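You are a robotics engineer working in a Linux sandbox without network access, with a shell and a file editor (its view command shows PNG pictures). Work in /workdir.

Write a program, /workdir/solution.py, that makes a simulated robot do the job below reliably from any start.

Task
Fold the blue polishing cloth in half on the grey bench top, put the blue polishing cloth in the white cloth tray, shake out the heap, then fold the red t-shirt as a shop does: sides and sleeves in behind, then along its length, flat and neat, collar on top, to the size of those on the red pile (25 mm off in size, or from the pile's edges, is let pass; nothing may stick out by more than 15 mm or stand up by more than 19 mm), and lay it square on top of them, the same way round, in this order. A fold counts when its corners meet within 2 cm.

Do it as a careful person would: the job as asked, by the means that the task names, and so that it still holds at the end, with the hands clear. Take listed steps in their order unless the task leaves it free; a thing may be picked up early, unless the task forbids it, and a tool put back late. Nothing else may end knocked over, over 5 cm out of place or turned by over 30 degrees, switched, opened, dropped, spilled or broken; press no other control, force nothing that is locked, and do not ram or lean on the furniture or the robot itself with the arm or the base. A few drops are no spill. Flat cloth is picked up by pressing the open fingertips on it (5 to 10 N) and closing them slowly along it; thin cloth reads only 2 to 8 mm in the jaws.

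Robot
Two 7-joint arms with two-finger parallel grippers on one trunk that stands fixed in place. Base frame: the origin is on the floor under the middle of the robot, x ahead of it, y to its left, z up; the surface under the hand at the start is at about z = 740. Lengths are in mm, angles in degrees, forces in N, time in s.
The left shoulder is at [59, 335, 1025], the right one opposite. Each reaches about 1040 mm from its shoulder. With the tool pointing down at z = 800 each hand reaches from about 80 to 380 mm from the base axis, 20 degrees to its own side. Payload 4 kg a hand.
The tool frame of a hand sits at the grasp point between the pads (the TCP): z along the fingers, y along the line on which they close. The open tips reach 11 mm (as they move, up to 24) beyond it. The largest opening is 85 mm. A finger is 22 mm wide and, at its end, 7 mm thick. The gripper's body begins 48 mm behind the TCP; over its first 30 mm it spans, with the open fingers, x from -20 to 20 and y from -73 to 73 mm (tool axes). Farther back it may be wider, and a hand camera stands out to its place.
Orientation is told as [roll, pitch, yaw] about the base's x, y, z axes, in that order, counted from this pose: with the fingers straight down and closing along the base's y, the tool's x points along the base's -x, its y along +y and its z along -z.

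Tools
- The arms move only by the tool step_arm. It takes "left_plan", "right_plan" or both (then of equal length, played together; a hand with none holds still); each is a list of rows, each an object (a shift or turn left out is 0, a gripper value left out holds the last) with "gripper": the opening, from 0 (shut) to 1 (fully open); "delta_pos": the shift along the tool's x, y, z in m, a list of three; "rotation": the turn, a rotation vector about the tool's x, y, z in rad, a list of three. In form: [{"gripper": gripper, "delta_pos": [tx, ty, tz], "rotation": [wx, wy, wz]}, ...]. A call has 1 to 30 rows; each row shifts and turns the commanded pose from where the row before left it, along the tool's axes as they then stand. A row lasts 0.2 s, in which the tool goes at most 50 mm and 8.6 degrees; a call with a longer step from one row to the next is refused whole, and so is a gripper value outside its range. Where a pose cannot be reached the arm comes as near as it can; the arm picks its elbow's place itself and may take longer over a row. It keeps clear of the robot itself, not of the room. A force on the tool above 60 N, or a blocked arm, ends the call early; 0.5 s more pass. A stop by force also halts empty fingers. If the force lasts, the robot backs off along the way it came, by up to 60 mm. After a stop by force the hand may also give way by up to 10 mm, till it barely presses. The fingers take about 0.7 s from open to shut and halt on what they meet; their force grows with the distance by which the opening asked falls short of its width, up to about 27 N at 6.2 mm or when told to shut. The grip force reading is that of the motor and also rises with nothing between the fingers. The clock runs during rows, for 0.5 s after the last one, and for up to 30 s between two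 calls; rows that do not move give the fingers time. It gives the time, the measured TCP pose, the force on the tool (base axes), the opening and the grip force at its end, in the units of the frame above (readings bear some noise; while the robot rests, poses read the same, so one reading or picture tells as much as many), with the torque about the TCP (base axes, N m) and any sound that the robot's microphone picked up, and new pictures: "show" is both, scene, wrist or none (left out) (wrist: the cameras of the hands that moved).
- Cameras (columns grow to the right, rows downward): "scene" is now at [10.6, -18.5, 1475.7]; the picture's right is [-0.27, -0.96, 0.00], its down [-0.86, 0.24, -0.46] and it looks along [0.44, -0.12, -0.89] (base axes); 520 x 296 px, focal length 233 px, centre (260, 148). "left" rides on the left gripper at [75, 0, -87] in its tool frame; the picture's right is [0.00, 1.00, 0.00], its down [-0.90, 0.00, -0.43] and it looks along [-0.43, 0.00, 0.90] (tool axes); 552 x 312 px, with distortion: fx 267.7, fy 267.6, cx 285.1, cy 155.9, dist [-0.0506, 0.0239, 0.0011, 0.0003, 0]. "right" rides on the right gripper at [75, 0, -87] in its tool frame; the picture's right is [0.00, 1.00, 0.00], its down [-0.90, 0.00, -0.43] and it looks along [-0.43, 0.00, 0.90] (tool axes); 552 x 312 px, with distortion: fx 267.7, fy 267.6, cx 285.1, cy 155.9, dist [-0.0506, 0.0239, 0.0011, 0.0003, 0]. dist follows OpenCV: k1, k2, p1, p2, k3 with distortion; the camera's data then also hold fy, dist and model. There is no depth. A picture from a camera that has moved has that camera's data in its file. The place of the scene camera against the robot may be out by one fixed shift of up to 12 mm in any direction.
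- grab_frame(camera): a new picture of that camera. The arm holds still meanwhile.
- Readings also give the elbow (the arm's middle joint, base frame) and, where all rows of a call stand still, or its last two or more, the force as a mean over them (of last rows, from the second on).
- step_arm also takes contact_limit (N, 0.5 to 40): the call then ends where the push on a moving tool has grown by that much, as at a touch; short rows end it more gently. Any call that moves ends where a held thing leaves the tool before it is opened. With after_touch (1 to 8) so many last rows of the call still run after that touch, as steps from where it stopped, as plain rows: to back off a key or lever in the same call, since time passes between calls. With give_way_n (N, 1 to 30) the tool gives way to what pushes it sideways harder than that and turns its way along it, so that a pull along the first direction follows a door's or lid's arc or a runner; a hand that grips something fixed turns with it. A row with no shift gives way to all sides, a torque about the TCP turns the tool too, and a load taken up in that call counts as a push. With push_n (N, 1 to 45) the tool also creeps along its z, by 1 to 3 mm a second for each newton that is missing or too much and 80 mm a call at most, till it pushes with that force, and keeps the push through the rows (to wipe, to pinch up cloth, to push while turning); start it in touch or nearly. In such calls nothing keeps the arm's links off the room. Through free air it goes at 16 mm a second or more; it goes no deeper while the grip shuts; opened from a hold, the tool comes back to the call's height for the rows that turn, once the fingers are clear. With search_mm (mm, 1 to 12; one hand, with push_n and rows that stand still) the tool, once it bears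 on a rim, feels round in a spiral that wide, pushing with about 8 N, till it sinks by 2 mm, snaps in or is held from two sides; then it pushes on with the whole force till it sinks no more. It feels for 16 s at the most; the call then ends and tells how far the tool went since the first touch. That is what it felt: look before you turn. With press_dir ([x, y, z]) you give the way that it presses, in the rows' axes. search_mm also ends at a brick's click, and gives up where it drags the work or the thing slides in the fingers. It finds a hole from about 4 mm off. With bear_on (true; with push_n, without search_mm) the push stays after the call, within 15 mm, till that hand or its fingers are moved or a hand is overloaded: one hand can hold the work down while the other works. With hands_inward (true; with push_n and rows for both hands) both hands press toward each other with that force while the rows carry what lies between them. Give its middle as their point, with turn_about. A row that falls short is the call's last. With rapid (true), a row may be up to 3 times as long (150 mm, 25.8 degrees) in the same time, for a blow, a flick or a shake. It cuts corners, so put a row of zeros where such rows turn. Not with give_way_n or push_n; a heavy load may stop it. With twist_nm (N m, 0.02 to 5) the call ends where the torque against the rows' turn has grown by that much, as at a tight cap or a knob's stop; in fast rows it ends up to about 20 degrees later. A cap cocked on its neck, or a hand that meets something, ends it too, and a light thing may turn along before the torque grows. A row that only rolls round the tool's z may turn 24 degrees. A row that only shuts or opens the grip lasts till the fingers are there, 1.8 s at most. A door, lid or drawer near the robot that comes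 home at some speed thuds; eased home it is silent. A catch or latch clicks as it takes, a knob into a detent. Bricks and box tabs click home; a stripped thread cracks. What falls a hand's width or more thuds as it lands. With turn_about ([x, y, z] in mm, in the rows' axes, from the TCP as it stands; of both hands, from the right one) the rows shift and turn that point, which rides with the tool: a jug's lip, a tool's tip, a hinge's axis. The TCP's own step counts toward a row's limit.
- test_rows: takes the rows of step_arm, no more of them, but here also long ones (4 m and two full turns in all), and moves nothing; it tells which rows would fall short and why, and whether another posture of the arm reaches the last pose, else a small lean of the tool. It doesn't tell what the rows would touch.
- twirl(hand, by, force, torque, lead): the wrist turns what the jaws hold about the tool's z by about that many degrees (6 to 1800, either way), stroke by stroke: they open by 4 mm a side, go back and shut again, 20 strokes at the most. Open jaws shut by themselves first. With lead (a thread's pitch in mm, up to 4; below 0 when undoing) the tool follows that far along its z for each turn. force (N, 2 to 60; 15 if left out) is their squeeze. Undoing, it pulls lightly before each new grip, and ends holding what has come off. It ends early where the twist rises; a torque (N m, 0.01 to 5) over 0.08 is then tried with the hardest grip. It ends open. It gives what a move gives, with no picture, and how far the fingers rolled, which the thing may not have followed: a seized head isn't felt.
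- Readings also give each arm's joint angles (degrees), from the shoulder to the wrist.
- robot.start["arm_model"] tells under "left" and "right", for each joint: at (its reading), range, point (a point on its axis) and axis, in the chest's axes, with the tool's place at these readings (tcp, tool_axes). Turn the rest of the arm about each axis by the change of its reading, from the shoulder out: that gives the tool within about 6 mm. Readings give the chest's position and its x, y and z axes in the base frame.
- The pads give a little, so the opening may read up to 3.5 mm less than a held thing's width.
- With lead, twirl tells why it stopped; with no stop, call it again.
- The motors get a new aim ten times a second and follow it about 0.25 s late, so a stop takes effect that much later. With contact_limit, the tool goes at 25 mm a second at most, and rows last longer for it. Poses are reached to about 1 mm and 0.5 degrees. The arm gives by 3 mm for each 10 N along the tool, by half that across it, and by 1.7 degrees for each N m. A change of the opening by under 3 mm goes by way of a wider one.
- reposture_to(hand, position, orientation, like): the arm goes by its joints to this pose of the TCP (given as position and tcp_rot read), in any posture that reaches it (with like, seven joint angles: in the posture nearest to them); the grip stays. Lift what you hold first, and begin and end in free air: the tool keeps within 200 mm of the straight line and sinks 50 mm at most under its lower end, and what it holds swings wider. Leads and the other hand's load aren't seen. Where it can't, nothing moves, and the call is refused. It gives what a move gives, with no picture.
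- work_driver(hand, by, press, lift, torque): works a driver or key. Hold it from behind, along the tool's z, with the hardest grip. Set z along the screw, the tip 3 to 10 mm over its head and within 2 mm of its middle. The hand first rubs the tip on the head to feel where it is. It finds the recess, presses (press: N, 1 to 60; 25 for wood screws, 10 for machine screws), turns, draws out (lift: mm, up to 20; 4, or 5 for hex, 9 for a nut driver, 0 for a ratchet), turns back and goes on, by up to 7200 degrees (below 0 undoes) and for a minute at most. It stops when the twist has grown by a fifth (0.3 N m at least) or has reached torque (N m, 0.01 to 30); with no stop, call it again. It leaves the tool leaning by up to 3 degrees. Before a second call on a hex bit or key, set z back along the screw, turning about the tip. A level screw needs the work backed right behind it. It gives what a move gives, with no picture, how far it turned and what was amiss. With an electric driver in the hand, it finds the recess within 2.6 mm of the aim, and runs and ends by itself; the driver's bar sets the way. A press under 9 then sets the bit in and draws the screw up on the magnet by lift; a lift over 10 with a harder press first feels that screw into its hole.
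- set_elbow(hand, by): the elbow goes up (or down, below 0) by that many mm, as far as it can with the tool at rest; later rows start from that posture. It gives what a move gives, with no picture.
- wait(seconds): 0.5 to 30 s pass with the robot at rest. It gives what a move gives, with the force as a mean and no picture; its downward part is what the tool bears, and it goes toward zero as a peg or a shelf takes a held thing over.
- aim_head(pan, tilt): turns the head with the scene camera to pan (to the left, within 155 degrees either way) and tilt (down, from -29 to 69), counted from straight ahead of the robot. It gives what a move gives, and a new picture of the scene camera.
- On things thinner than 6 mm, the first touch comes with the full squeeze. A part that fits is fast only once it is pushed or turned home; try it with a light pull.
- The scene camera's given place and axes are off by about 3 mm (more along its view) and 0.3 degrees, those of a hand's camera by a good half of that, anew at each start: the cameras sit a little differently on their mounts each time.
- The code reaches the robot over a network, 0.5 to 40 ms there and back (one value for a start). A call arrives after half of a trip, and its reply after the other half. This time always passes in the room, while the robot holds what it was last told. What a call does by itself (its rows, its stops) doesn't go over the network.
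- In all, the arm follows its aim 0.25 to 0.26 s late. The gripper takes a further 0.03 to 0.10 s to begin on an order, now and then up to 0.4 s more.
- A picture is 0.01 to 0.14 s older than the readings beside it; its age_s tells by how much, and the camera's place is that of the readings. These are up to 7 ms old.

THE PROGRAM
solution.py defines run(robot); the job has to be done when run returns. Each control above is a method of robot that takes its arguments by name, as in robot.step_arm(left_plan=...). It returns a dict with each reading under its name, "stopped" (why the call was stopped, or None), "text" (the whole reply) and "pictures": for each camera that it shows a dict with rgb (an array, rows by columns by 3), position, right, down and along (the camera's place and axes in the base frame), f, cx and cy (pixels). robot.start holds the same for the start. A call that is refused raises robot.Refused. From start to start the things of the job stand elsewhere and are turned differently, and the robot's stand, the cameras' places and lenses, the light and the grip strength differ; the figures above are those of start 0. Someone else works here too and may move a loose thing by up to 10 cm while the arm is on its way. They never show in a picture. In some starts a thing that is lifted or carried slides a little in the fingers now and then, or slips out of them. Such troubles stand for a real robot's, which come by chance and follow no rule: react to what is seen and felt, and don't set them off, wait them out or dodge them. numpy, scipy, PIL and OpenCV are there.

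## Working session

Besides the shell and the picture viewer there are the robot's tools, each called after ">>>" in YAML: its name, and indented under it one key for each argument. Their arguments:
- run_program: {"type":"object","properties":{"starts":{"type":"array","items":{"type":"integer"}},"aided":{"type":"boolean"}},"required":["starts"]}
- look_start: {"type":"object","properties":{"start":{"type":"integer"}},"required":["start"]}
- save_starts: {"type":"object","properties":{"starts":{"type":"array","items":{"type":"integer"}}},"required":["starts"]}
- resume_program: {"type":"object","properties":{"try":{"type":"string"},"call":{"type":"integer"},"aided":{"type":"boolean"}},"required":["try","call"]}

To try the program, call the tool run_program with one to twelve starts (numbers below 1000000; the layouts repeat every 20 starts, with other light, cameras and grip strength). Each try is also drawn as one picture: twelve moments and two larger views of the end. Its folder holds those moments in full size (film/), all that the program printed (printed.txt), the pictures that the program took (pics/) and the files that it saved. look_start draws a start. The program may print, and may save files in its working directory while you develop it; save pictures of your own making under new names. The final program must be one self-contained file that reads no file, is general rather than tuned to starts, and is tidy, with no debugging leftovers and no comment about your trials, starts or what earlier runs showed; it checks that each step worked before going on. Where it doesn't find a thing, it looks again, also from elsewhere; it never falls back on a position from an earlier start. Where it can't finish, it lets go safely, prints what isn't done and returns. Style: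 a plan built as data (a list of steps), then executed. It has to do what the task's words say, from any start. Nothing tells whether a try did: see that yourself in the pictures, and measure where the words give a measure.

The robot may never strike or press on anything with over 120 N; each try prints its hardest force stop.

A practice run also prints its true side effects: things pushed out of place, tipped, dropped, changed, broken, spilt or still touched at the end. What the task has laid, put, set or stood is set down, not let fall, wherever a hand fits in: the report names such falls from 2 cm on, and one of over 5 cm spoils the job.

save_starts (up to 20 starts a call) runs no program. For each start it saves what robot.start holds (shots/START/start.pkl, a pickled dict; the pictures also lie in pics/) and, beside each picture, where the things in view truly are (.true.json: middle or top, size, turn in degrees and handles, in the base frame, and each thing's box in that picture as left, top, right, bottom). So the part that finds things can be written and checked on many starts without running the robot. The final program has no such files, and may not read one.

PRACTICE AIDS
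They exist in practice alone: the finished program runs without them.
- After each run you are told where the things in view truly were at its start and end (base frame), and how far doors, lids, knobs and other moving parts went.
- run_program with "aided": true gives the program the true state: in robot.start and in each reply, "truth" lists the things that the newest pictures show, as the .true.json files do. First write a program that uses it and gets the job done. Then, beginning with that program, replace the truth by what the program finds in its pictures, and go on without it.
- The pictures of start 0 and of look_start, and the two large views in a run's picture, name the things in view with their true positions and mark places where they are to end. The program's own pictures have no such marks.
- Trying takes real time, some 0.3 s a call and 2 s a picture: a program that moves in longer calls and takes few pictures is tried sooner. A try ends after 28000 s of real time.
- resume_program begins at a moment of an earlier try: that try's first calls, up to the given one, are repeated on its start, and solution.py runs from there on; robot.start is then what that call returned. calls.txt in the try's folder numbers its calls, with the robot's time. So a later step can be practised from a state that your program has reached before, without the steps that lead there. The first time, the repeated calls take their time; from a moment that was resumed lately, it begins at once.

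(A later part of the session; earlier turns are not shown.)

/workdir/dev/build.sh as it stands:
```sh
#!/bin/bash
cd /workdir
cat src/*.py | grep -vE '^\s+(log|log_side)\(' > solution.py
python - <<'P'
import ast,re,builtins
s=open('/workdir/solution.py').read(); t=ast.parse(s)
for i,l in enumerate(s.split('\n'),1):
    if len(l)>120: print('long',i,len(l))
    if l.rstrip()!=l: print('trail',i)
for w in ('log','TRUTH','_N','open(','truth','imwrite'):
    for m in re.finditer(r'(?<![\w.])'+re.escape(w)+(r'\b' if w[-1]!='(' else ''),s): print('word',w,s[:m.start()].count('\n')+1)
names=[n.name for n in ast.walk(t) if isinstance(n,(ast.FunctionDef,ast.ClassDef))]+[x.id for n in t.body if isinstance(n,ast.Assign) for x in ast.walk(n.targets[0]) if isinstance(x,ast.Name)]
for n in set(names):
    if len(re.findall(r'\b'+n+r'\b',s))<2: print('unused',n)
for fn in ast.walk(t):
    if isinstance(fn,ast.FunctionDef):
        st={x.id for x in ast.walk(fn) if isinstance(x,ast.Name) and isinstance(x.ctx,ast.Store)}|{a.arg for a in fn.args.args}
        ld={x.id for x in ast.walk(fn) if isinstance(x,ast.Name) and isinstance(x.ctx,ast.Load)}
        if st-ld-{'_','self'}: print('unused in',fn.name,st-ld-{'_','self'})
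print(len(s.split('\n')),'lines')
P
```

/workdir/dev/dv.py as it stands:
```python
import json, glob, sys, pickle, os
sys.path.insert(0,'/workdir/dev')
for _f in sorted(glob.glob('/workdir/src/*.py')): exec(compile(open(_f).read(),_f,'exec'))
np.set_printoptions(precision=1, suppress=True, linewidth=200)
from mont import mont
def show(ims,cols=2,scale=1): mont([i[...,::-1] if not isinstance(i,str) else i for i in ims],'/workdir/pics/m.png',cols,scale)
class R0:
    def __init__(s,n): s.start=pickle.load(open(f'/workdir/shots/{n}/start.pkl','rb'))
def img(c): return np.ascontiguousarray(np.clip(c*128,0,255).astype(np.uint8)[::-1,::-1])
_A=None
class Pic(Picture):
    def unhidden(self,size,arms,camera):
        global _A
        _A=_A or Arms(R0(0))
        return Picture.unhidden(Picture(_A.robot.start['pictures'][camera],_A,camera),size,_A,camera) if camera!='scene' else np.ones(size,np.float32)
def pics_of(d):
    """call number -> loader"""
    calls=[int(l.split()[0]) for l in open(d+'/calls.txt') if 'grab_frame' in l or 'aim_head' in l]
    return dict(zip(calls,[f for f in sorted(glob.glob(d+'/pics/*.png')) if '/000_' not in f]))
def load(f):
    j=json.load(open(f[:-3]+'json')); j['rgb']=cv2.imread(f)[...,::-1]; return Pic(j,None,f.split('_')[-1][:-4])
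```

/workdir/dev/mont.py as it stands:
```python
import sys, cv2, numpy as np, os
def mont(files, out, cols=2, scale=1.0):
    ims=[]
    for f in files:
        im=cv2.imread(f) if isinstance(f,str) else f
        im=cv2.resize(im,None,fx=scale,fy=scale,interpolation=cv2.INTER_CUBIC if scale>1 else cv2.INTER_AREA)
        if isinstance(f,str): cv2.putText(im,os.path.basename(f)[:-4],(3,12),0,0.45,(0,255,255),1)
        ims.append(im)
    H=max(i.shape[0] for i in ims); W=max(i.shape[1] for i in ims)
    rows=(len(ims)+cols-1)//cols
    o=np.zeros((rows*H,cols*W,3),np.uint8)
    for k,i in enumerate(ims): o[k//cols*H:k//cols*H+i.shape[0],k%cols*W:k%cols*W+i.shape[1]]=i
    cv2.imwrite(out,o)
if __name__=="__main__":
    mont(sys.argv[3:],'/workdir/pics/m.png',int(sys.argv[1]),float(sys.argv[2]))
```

```bash
cd /workdir/dev && K=last python pv2.py 030 168 169 170 171 172 173 174 175 176 177 178 179
```

```text
168 0 pile [354.7 279. ] box 342x275 off [-11.   6. -11.  12.] size [17. 23.] packet box 347x288 own extents [376. 297.] turn -1.8 side 5 top 822.5
169 0 pile [354.5 278.4] box 340x273 off [-4.  9. -0. 10.] size [13. 10.] packet box 343x276 own extents [366. 290.] turn 1.3 side 6 top 822.5
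170 0 pile [352.7 278.1] box 339x273 off [ -3.  -0. -18.  -5.] size [ 2. 13.] packet box 341x274 own extents [358. 291.] turn -1.2 side -5 top 822.0
171 0 pile [352.7 277.9] box 339x273 off [ 0. 10. -7. 15.] size [10. 22.] packet box 344x278 own extents [362. 301.] turn 0.6 side 5 top 824.0
172 0 pile [355.9 278.6] box 341x274 off [-5.  6.  2. 11.] size [11.  9.] packet box 348x277 own extents [367. 288.] turn 0.9 side 6 top 820.5
173 0 pile [353.  276.9] box 338x272 off [  4.   8. -13.  -4.] size [ 3. 10.] packet box 342x270 own extents [357. 286.] turn -1.7 side -5 top 823.0
174 1 pile [355. 278.] box 341x274 off [-3.  2. -5.  9.] size [ 5. 14.] packet box 341x275 own extents [359. 292.] turn 0.6 side 1 top 821.5
175 0 pile [357.2 279.3] box 342x275 off [-3.  1. -7. -4.] size [4. 3.] packet box 339x273 own extents [363. 283.] turn -1.4 side -1 top 820.5
176 2 pile [356.  279.2] box 341x274 off [-5. -3. -6. 13.] size [ 2. 19.] packet box 342x282 own extents [358. 298.] turn -0.0 side 3 top 821.5
177 0 pile [355.6 280.1] box 341x275 off [  3.  12. -18.   0.] size [ 9. 18.] packet box 346x280 own extents [361. 300.] turn -1.8 side -6 top 820.5
178 0 pile [355.5 278.7] box 341x275 off [-8.  4.  5. 19.] size [11. 14.] packet box 348x281 own extents [363. 292.] turn 2.4 side 9 top 821.0
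179 0 pile [354.7 278.4] box 340x274 off [ -1.   8. -18.   2.] size [ 9. 19.] packet box 344x283 own extents [365. 297.] turn -0.7 side -4 top 823.0
```

View /workdir/pics/m.png

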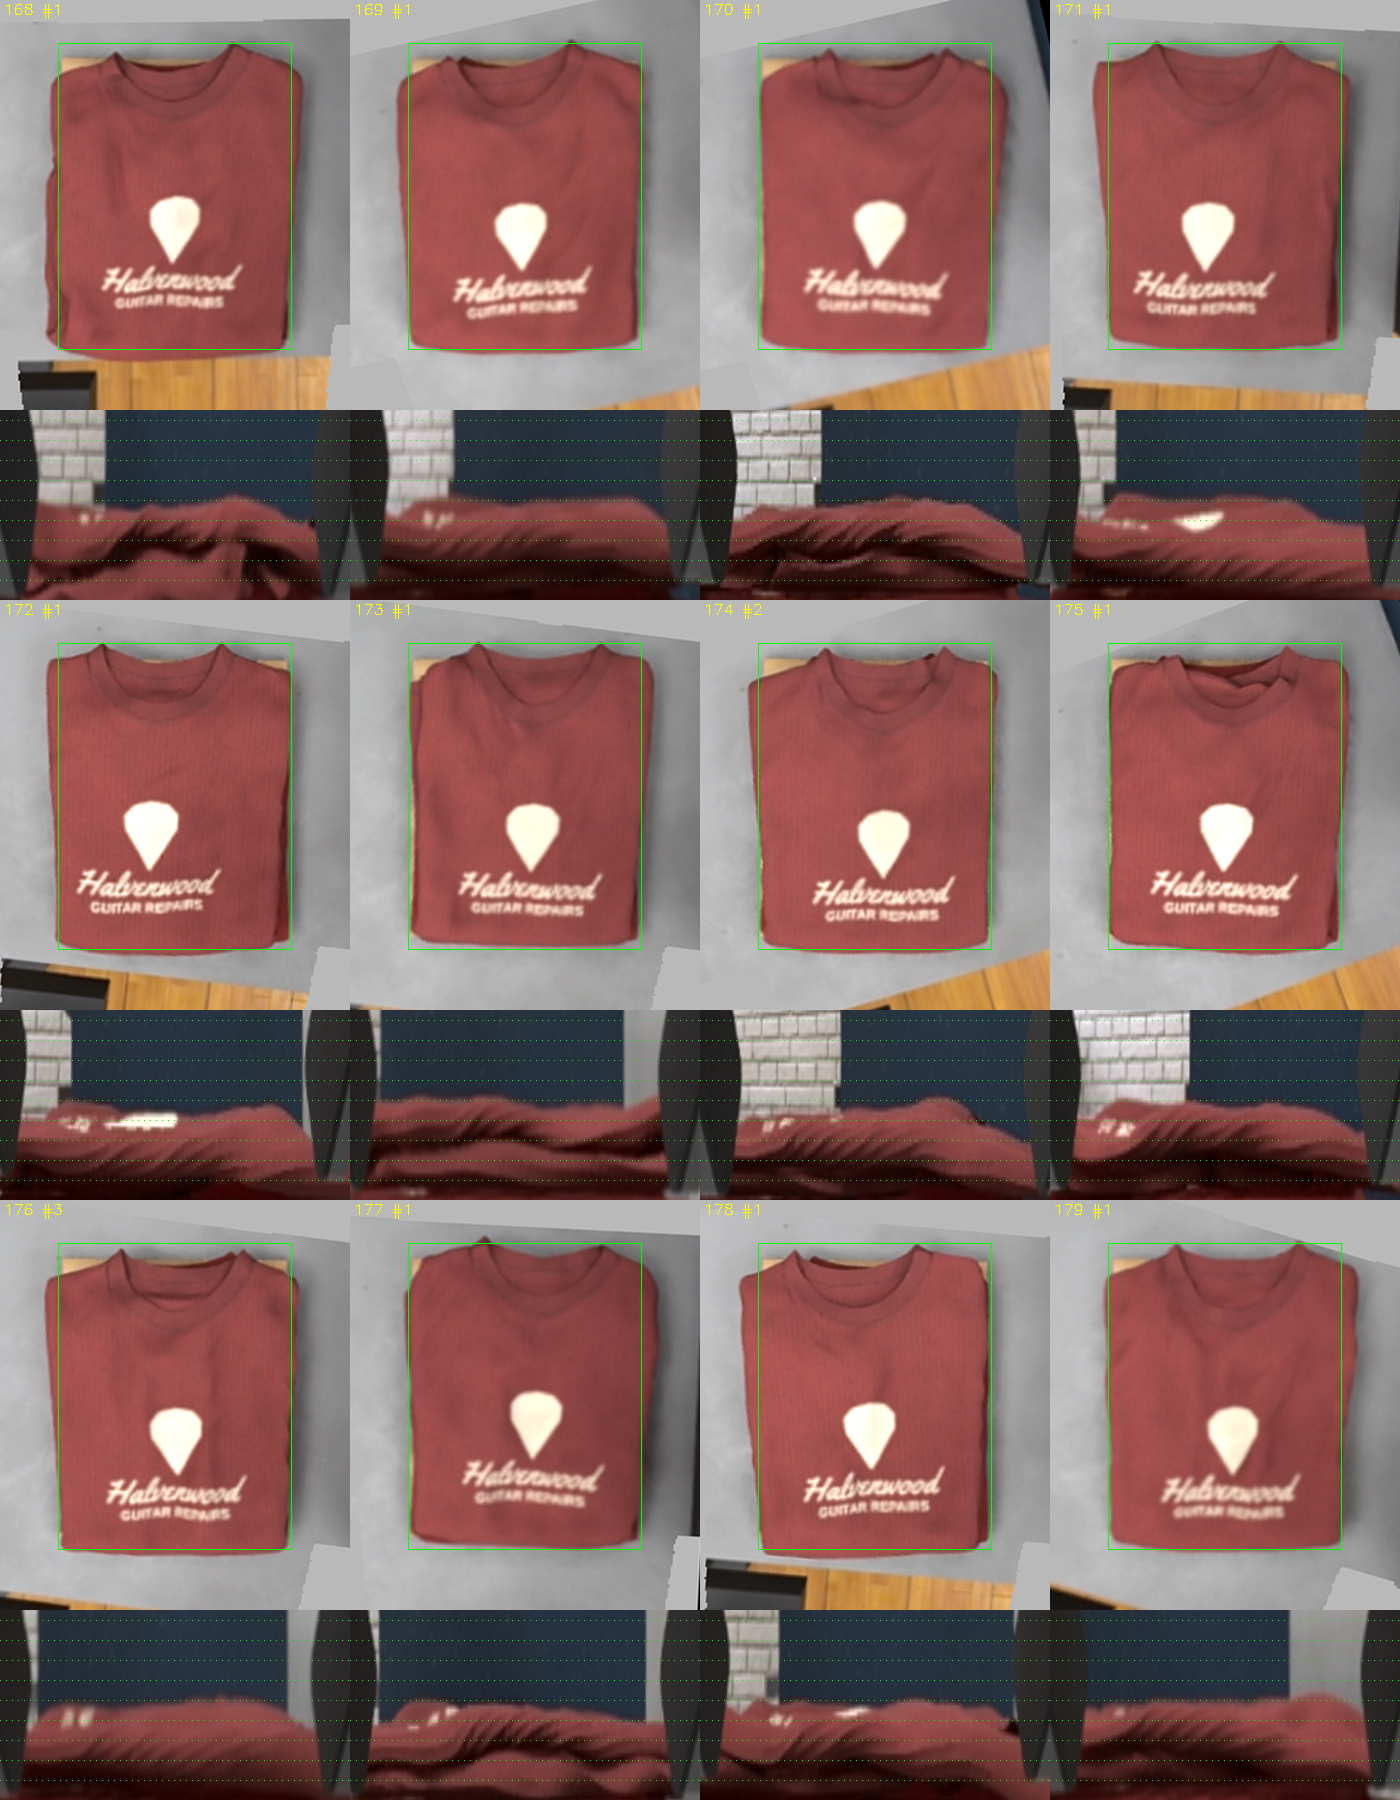

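```bash
cd /workdir/dev && C=7 python tv2.py 030 168:255:975 && cp ../pics/m.png ../pics/m2.png && python - <<'E'
import cv2
from mont import mont
ims=[]
for n in range(168,180):
    im=cv2.imread(f'/workdir/runs/030_start{n}/film.png')[618:982,:640].copy(); cv2.putText(im,str(n),(5,22),0,.7,(0,255,255),2); ims.append(im)
mont(ims,'/workdir/pics/m.png',3)
E
cd .. && cmp solution.py runs/030_start179/solution.py && echo "same file as tried"; grep -n "#" solution.py | cut -c1-140; grep -nE "^(import|from)|print\(|open\(|sleep" solution.py; tail -52 solution.py
```

```text
same file as tried
22:# The fixed furniture, in mm in the base frame.
32:# ---------------------------------------------------------------- geometry
100:# ---------------------------------------------------------------- arms
451:# ---------------------------------------------------------------- seeing
643:# The upper outline of the t-shirt: mm from its middle line, and mm below the collar's corners.
674:# ---------------------------------------------------------------- handling
863:# ---------------------------------------------------------------- finding the things
995:# ---------------------------------------------------------------- the polishing cloth
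1125:            # Tips on the far side count more: that is where the free corners of a fold lie.
1240:# ---------------------------------------------------------------- the t-shirt
1246:# The shirt is folded narrower than the pile: its shoulders widen when it is lifted, and its hem is to lie hidden.
1248:# How long the drawn-out shirt has to be, draw by draw, before it is thrown.
1272:        # The way down begins shallow, so that the lowest tip trails instead of being folded under.
1337:                # A shirt that hangs from hem and collar by turns has its sleeves at the sides.
1366:                # Every draw turns the shirt over; after one from its left sleeve it is thrown face up.
1610:# ---------------------------------------------------------------- the plan
1612:# After a failure the hands let go and the work goes back by so many steps, as often as tries allows.
6:import itertools
7:from collections import namedtuple
9:import cv2
10:import numpy as np
11:from scipy import ndimage, optimize
12:from scipy.spatial import cKDTree
13:from scipy.spatial.transform import Rotation as Rot
1603:        print(f"The t-shirt {verdict}.")
1647:            print(f"Done after {job.last['t']:.0f} s: {step.task}.")
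1650:        print(f"Could not {step.task}: {trouble}.")
1656:            print("Not done:", "; ".join(rest.task for rest in remaining))
1659:    print("The job is done.")


# ---------------------------------------------------------------- the plan

# After a failure the hands let go and the work goes back by so many steps, as often as tries allows.
Step = namedtuple("Step", "task actions back tries", defaults=(0, 6))

PLAN = [
    Step("find the cloth, the tray and the pile", [ShirtJob.find_things, ShirtJob.true_up_camera], 0, 3),
    Step("fold the blue cloth in half", [ShirtJob.fold_cloth], 0, 12),
    Step("put the blue cloth in the tray", [ShirtJob.fetch_tray, ShirtJob.stow_cloth, ShirtJob.check_stowed], 1),
    Step("slide the tray aside to make room", [ShirtJob.park_tray]),
    Step("shake out the heap", [ShirtJob.shake_out], 0, 12),
    Step("lay the t-shirt flat and face up", [ShirtJob.lay_flat], 1, 10),
    Step("fold its sides and sleeves in behind", [ShirtJob.fold_far_side, ShirtJob.fold_near_side], 2),
    Step("see that it is as wide as the pile", [ShirtJob.check_strip], 3),
    Step("fold it along its length and lay it on the pile", [ShirtJob.stack], 1),
    Step("pat it flat and see that it lies neat and square",
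         [ShirtJob.smooth_packet, ShirtJob.check_square, ShirtJob.check_flat], 5, 4),
    Step("slide the tray back to its place", [ShirtJob.return_tray, ShirtJob.check_stowed], 0, 3),
]


def attempt(job, actions):
    """Runs the actions. Returns what went wrong, if anything did; an outline that fits nothing is a ValueError."""
    try:
        for action in actions:
            action(job)
    except (Failed, ValueError, job.robot.Refused) as trouble:
        return str(trouble) or "the robot refused a move"
    return None


def run(robot):
    job, failures, i = ShirtJob(robot), [0] * len(PLAN), 0
    while i < len(PLAN):
        step = PLAN[i]
        trouble = attempt(job, step.actions)
        if not trouble:
            print(f"Done after {job.last['t']:.0f} s: {step.task}.")
            i += 1
            continue
        print(f"Could not {step.task}: {trouble}.")
        attempt(job, [ShirtJob.let_go])
        failures[i] += 1
        if failures[i] >= step.tries or job.time_left() < 150 * step.back:
            remaining = PLAN[i:] if attempt(job, [ShirtJob.return_tray]) else PLAN[i:-1] or PLAN[2:3]
            attempt(job, [ShirtJob.let_go])
            print("Not done:", "; ".join(rest.task for rest in remaining))
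            return
        i -= step.back
    print("The job is done.")
```

View /workdir/pics/m.png

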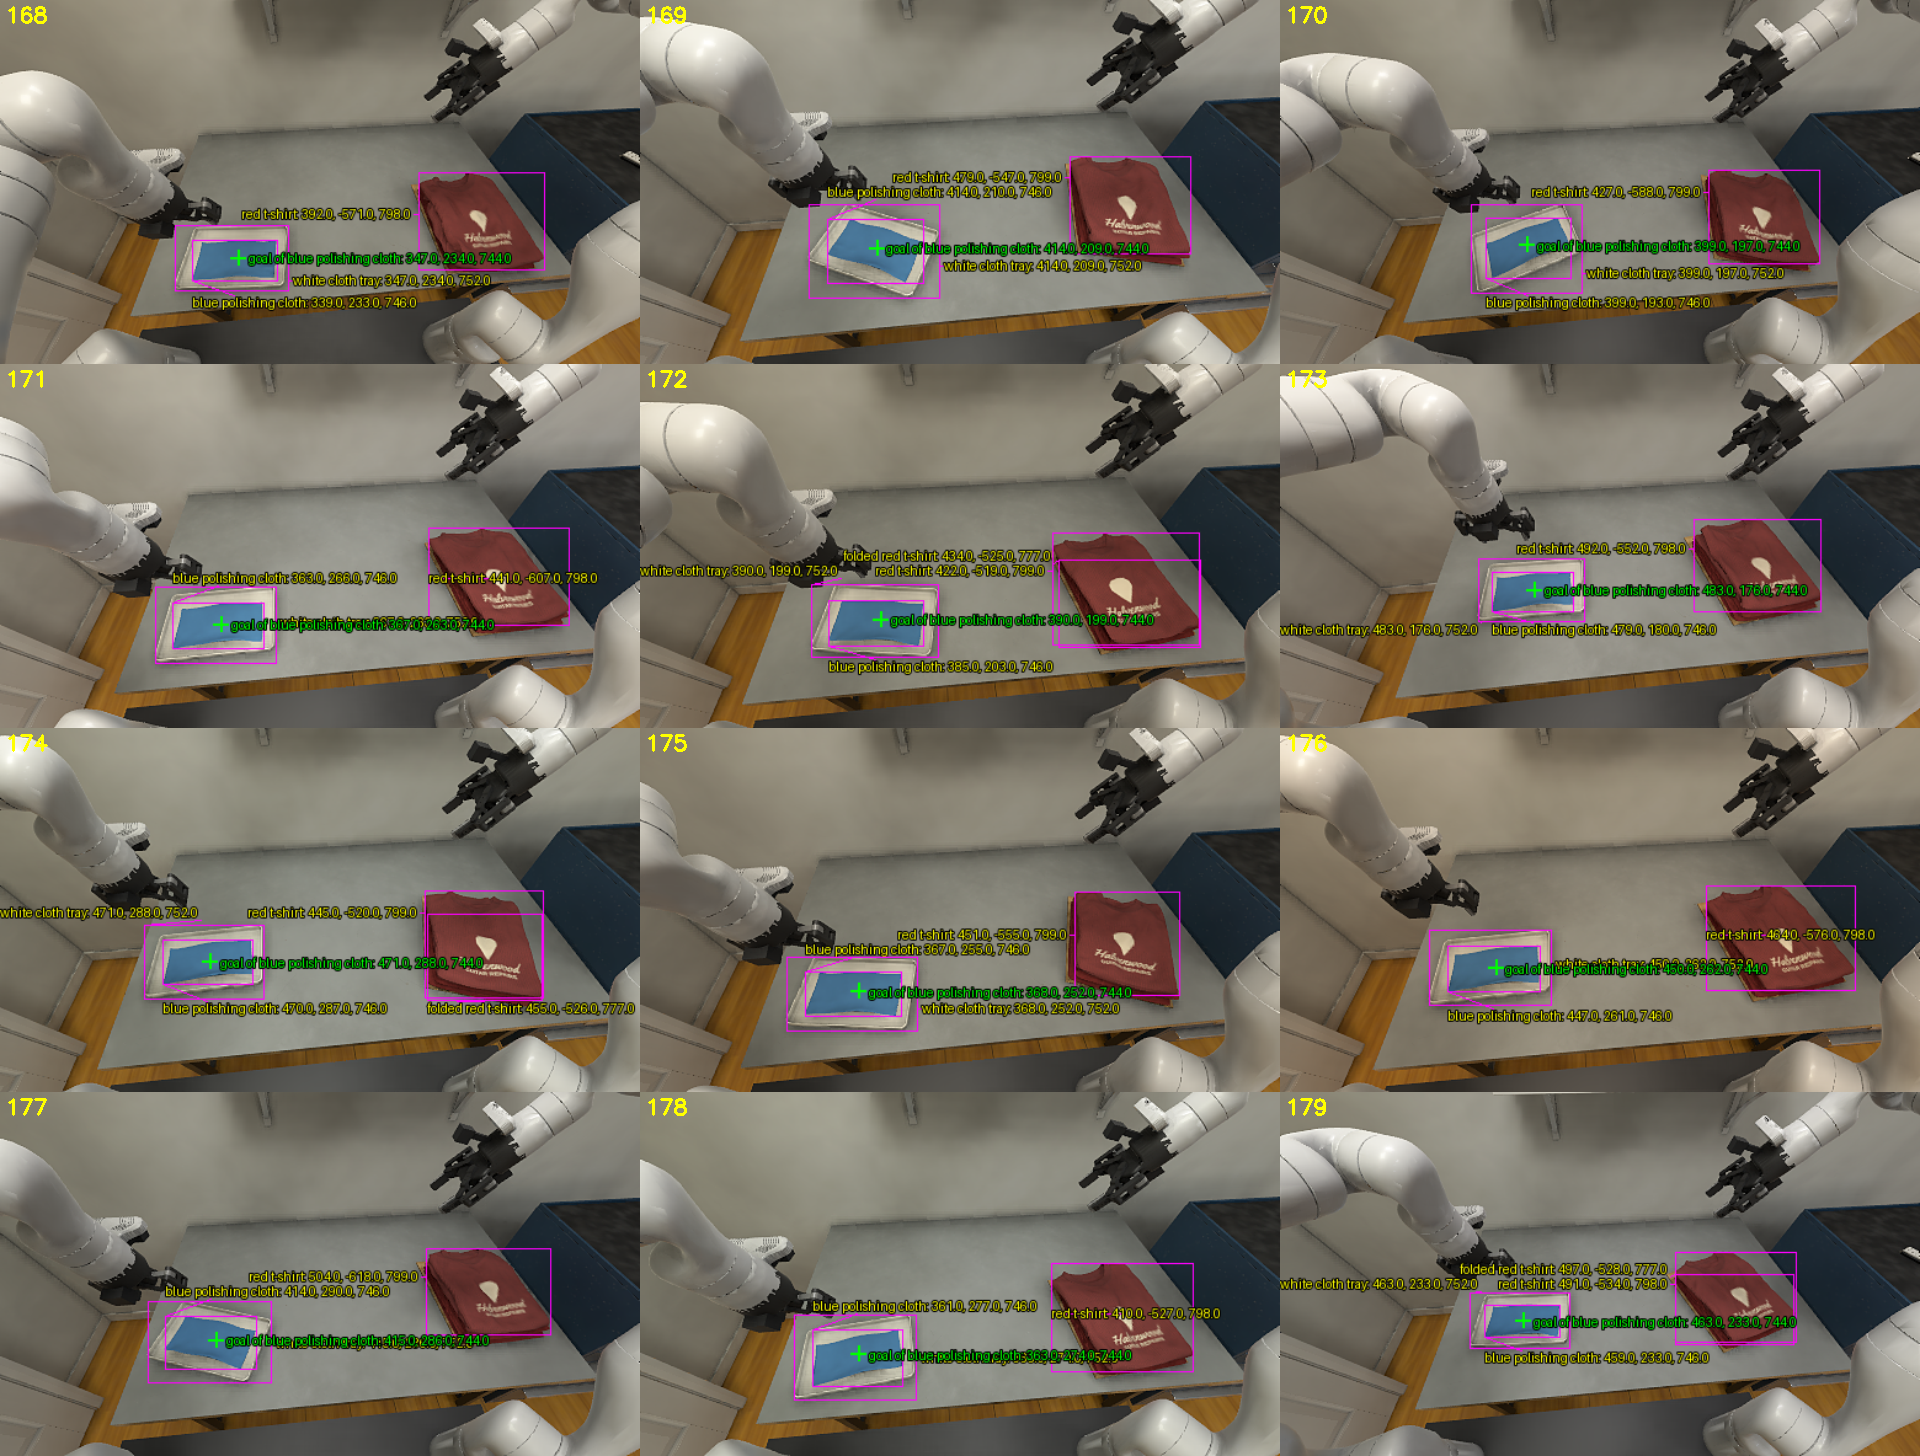

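View /workdir/pics/m2.png

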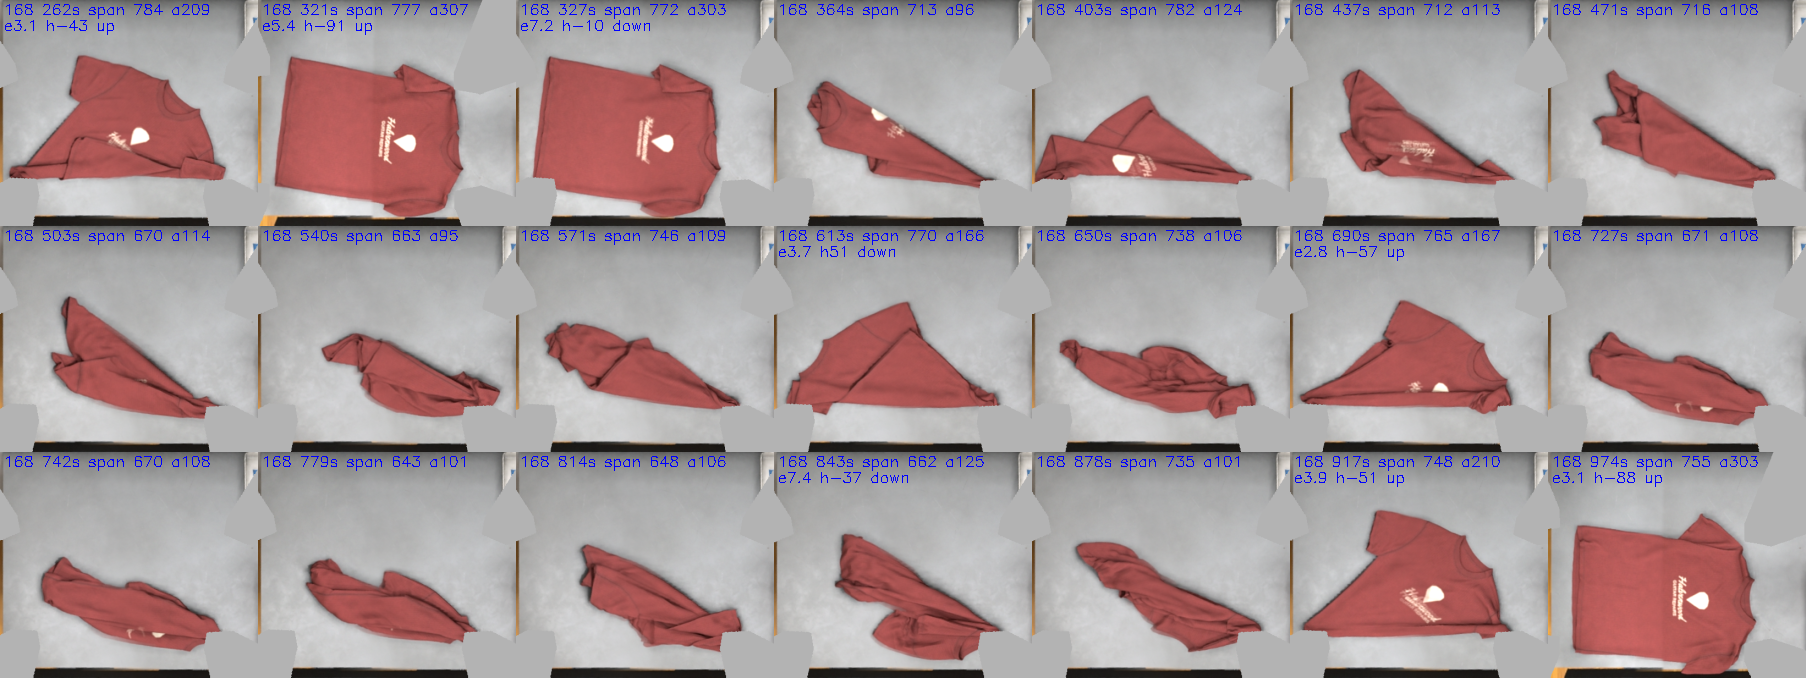

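```bash
cd /workdir && echo "uses: $(grep -c cKDTree solution.py)" && [ "$(grep -c cKDTree solution.py)" = 1 ] && sed -i '/^from scipy.spatial import cKDTree$/d' src/a_head.py && dev/build.sh; diff runs/030_start179/solution.py solution.py; python dev/fake.py 2 2>&1 | tail -3
```

```text
uses: 1
1659 lines
12d11
< from scipy.spatial import cKDTree
Done after 862 s: pat it flat and see that it lies neat and square.
Done after 938 s: slide the tray back to its place.
The job is done.
```

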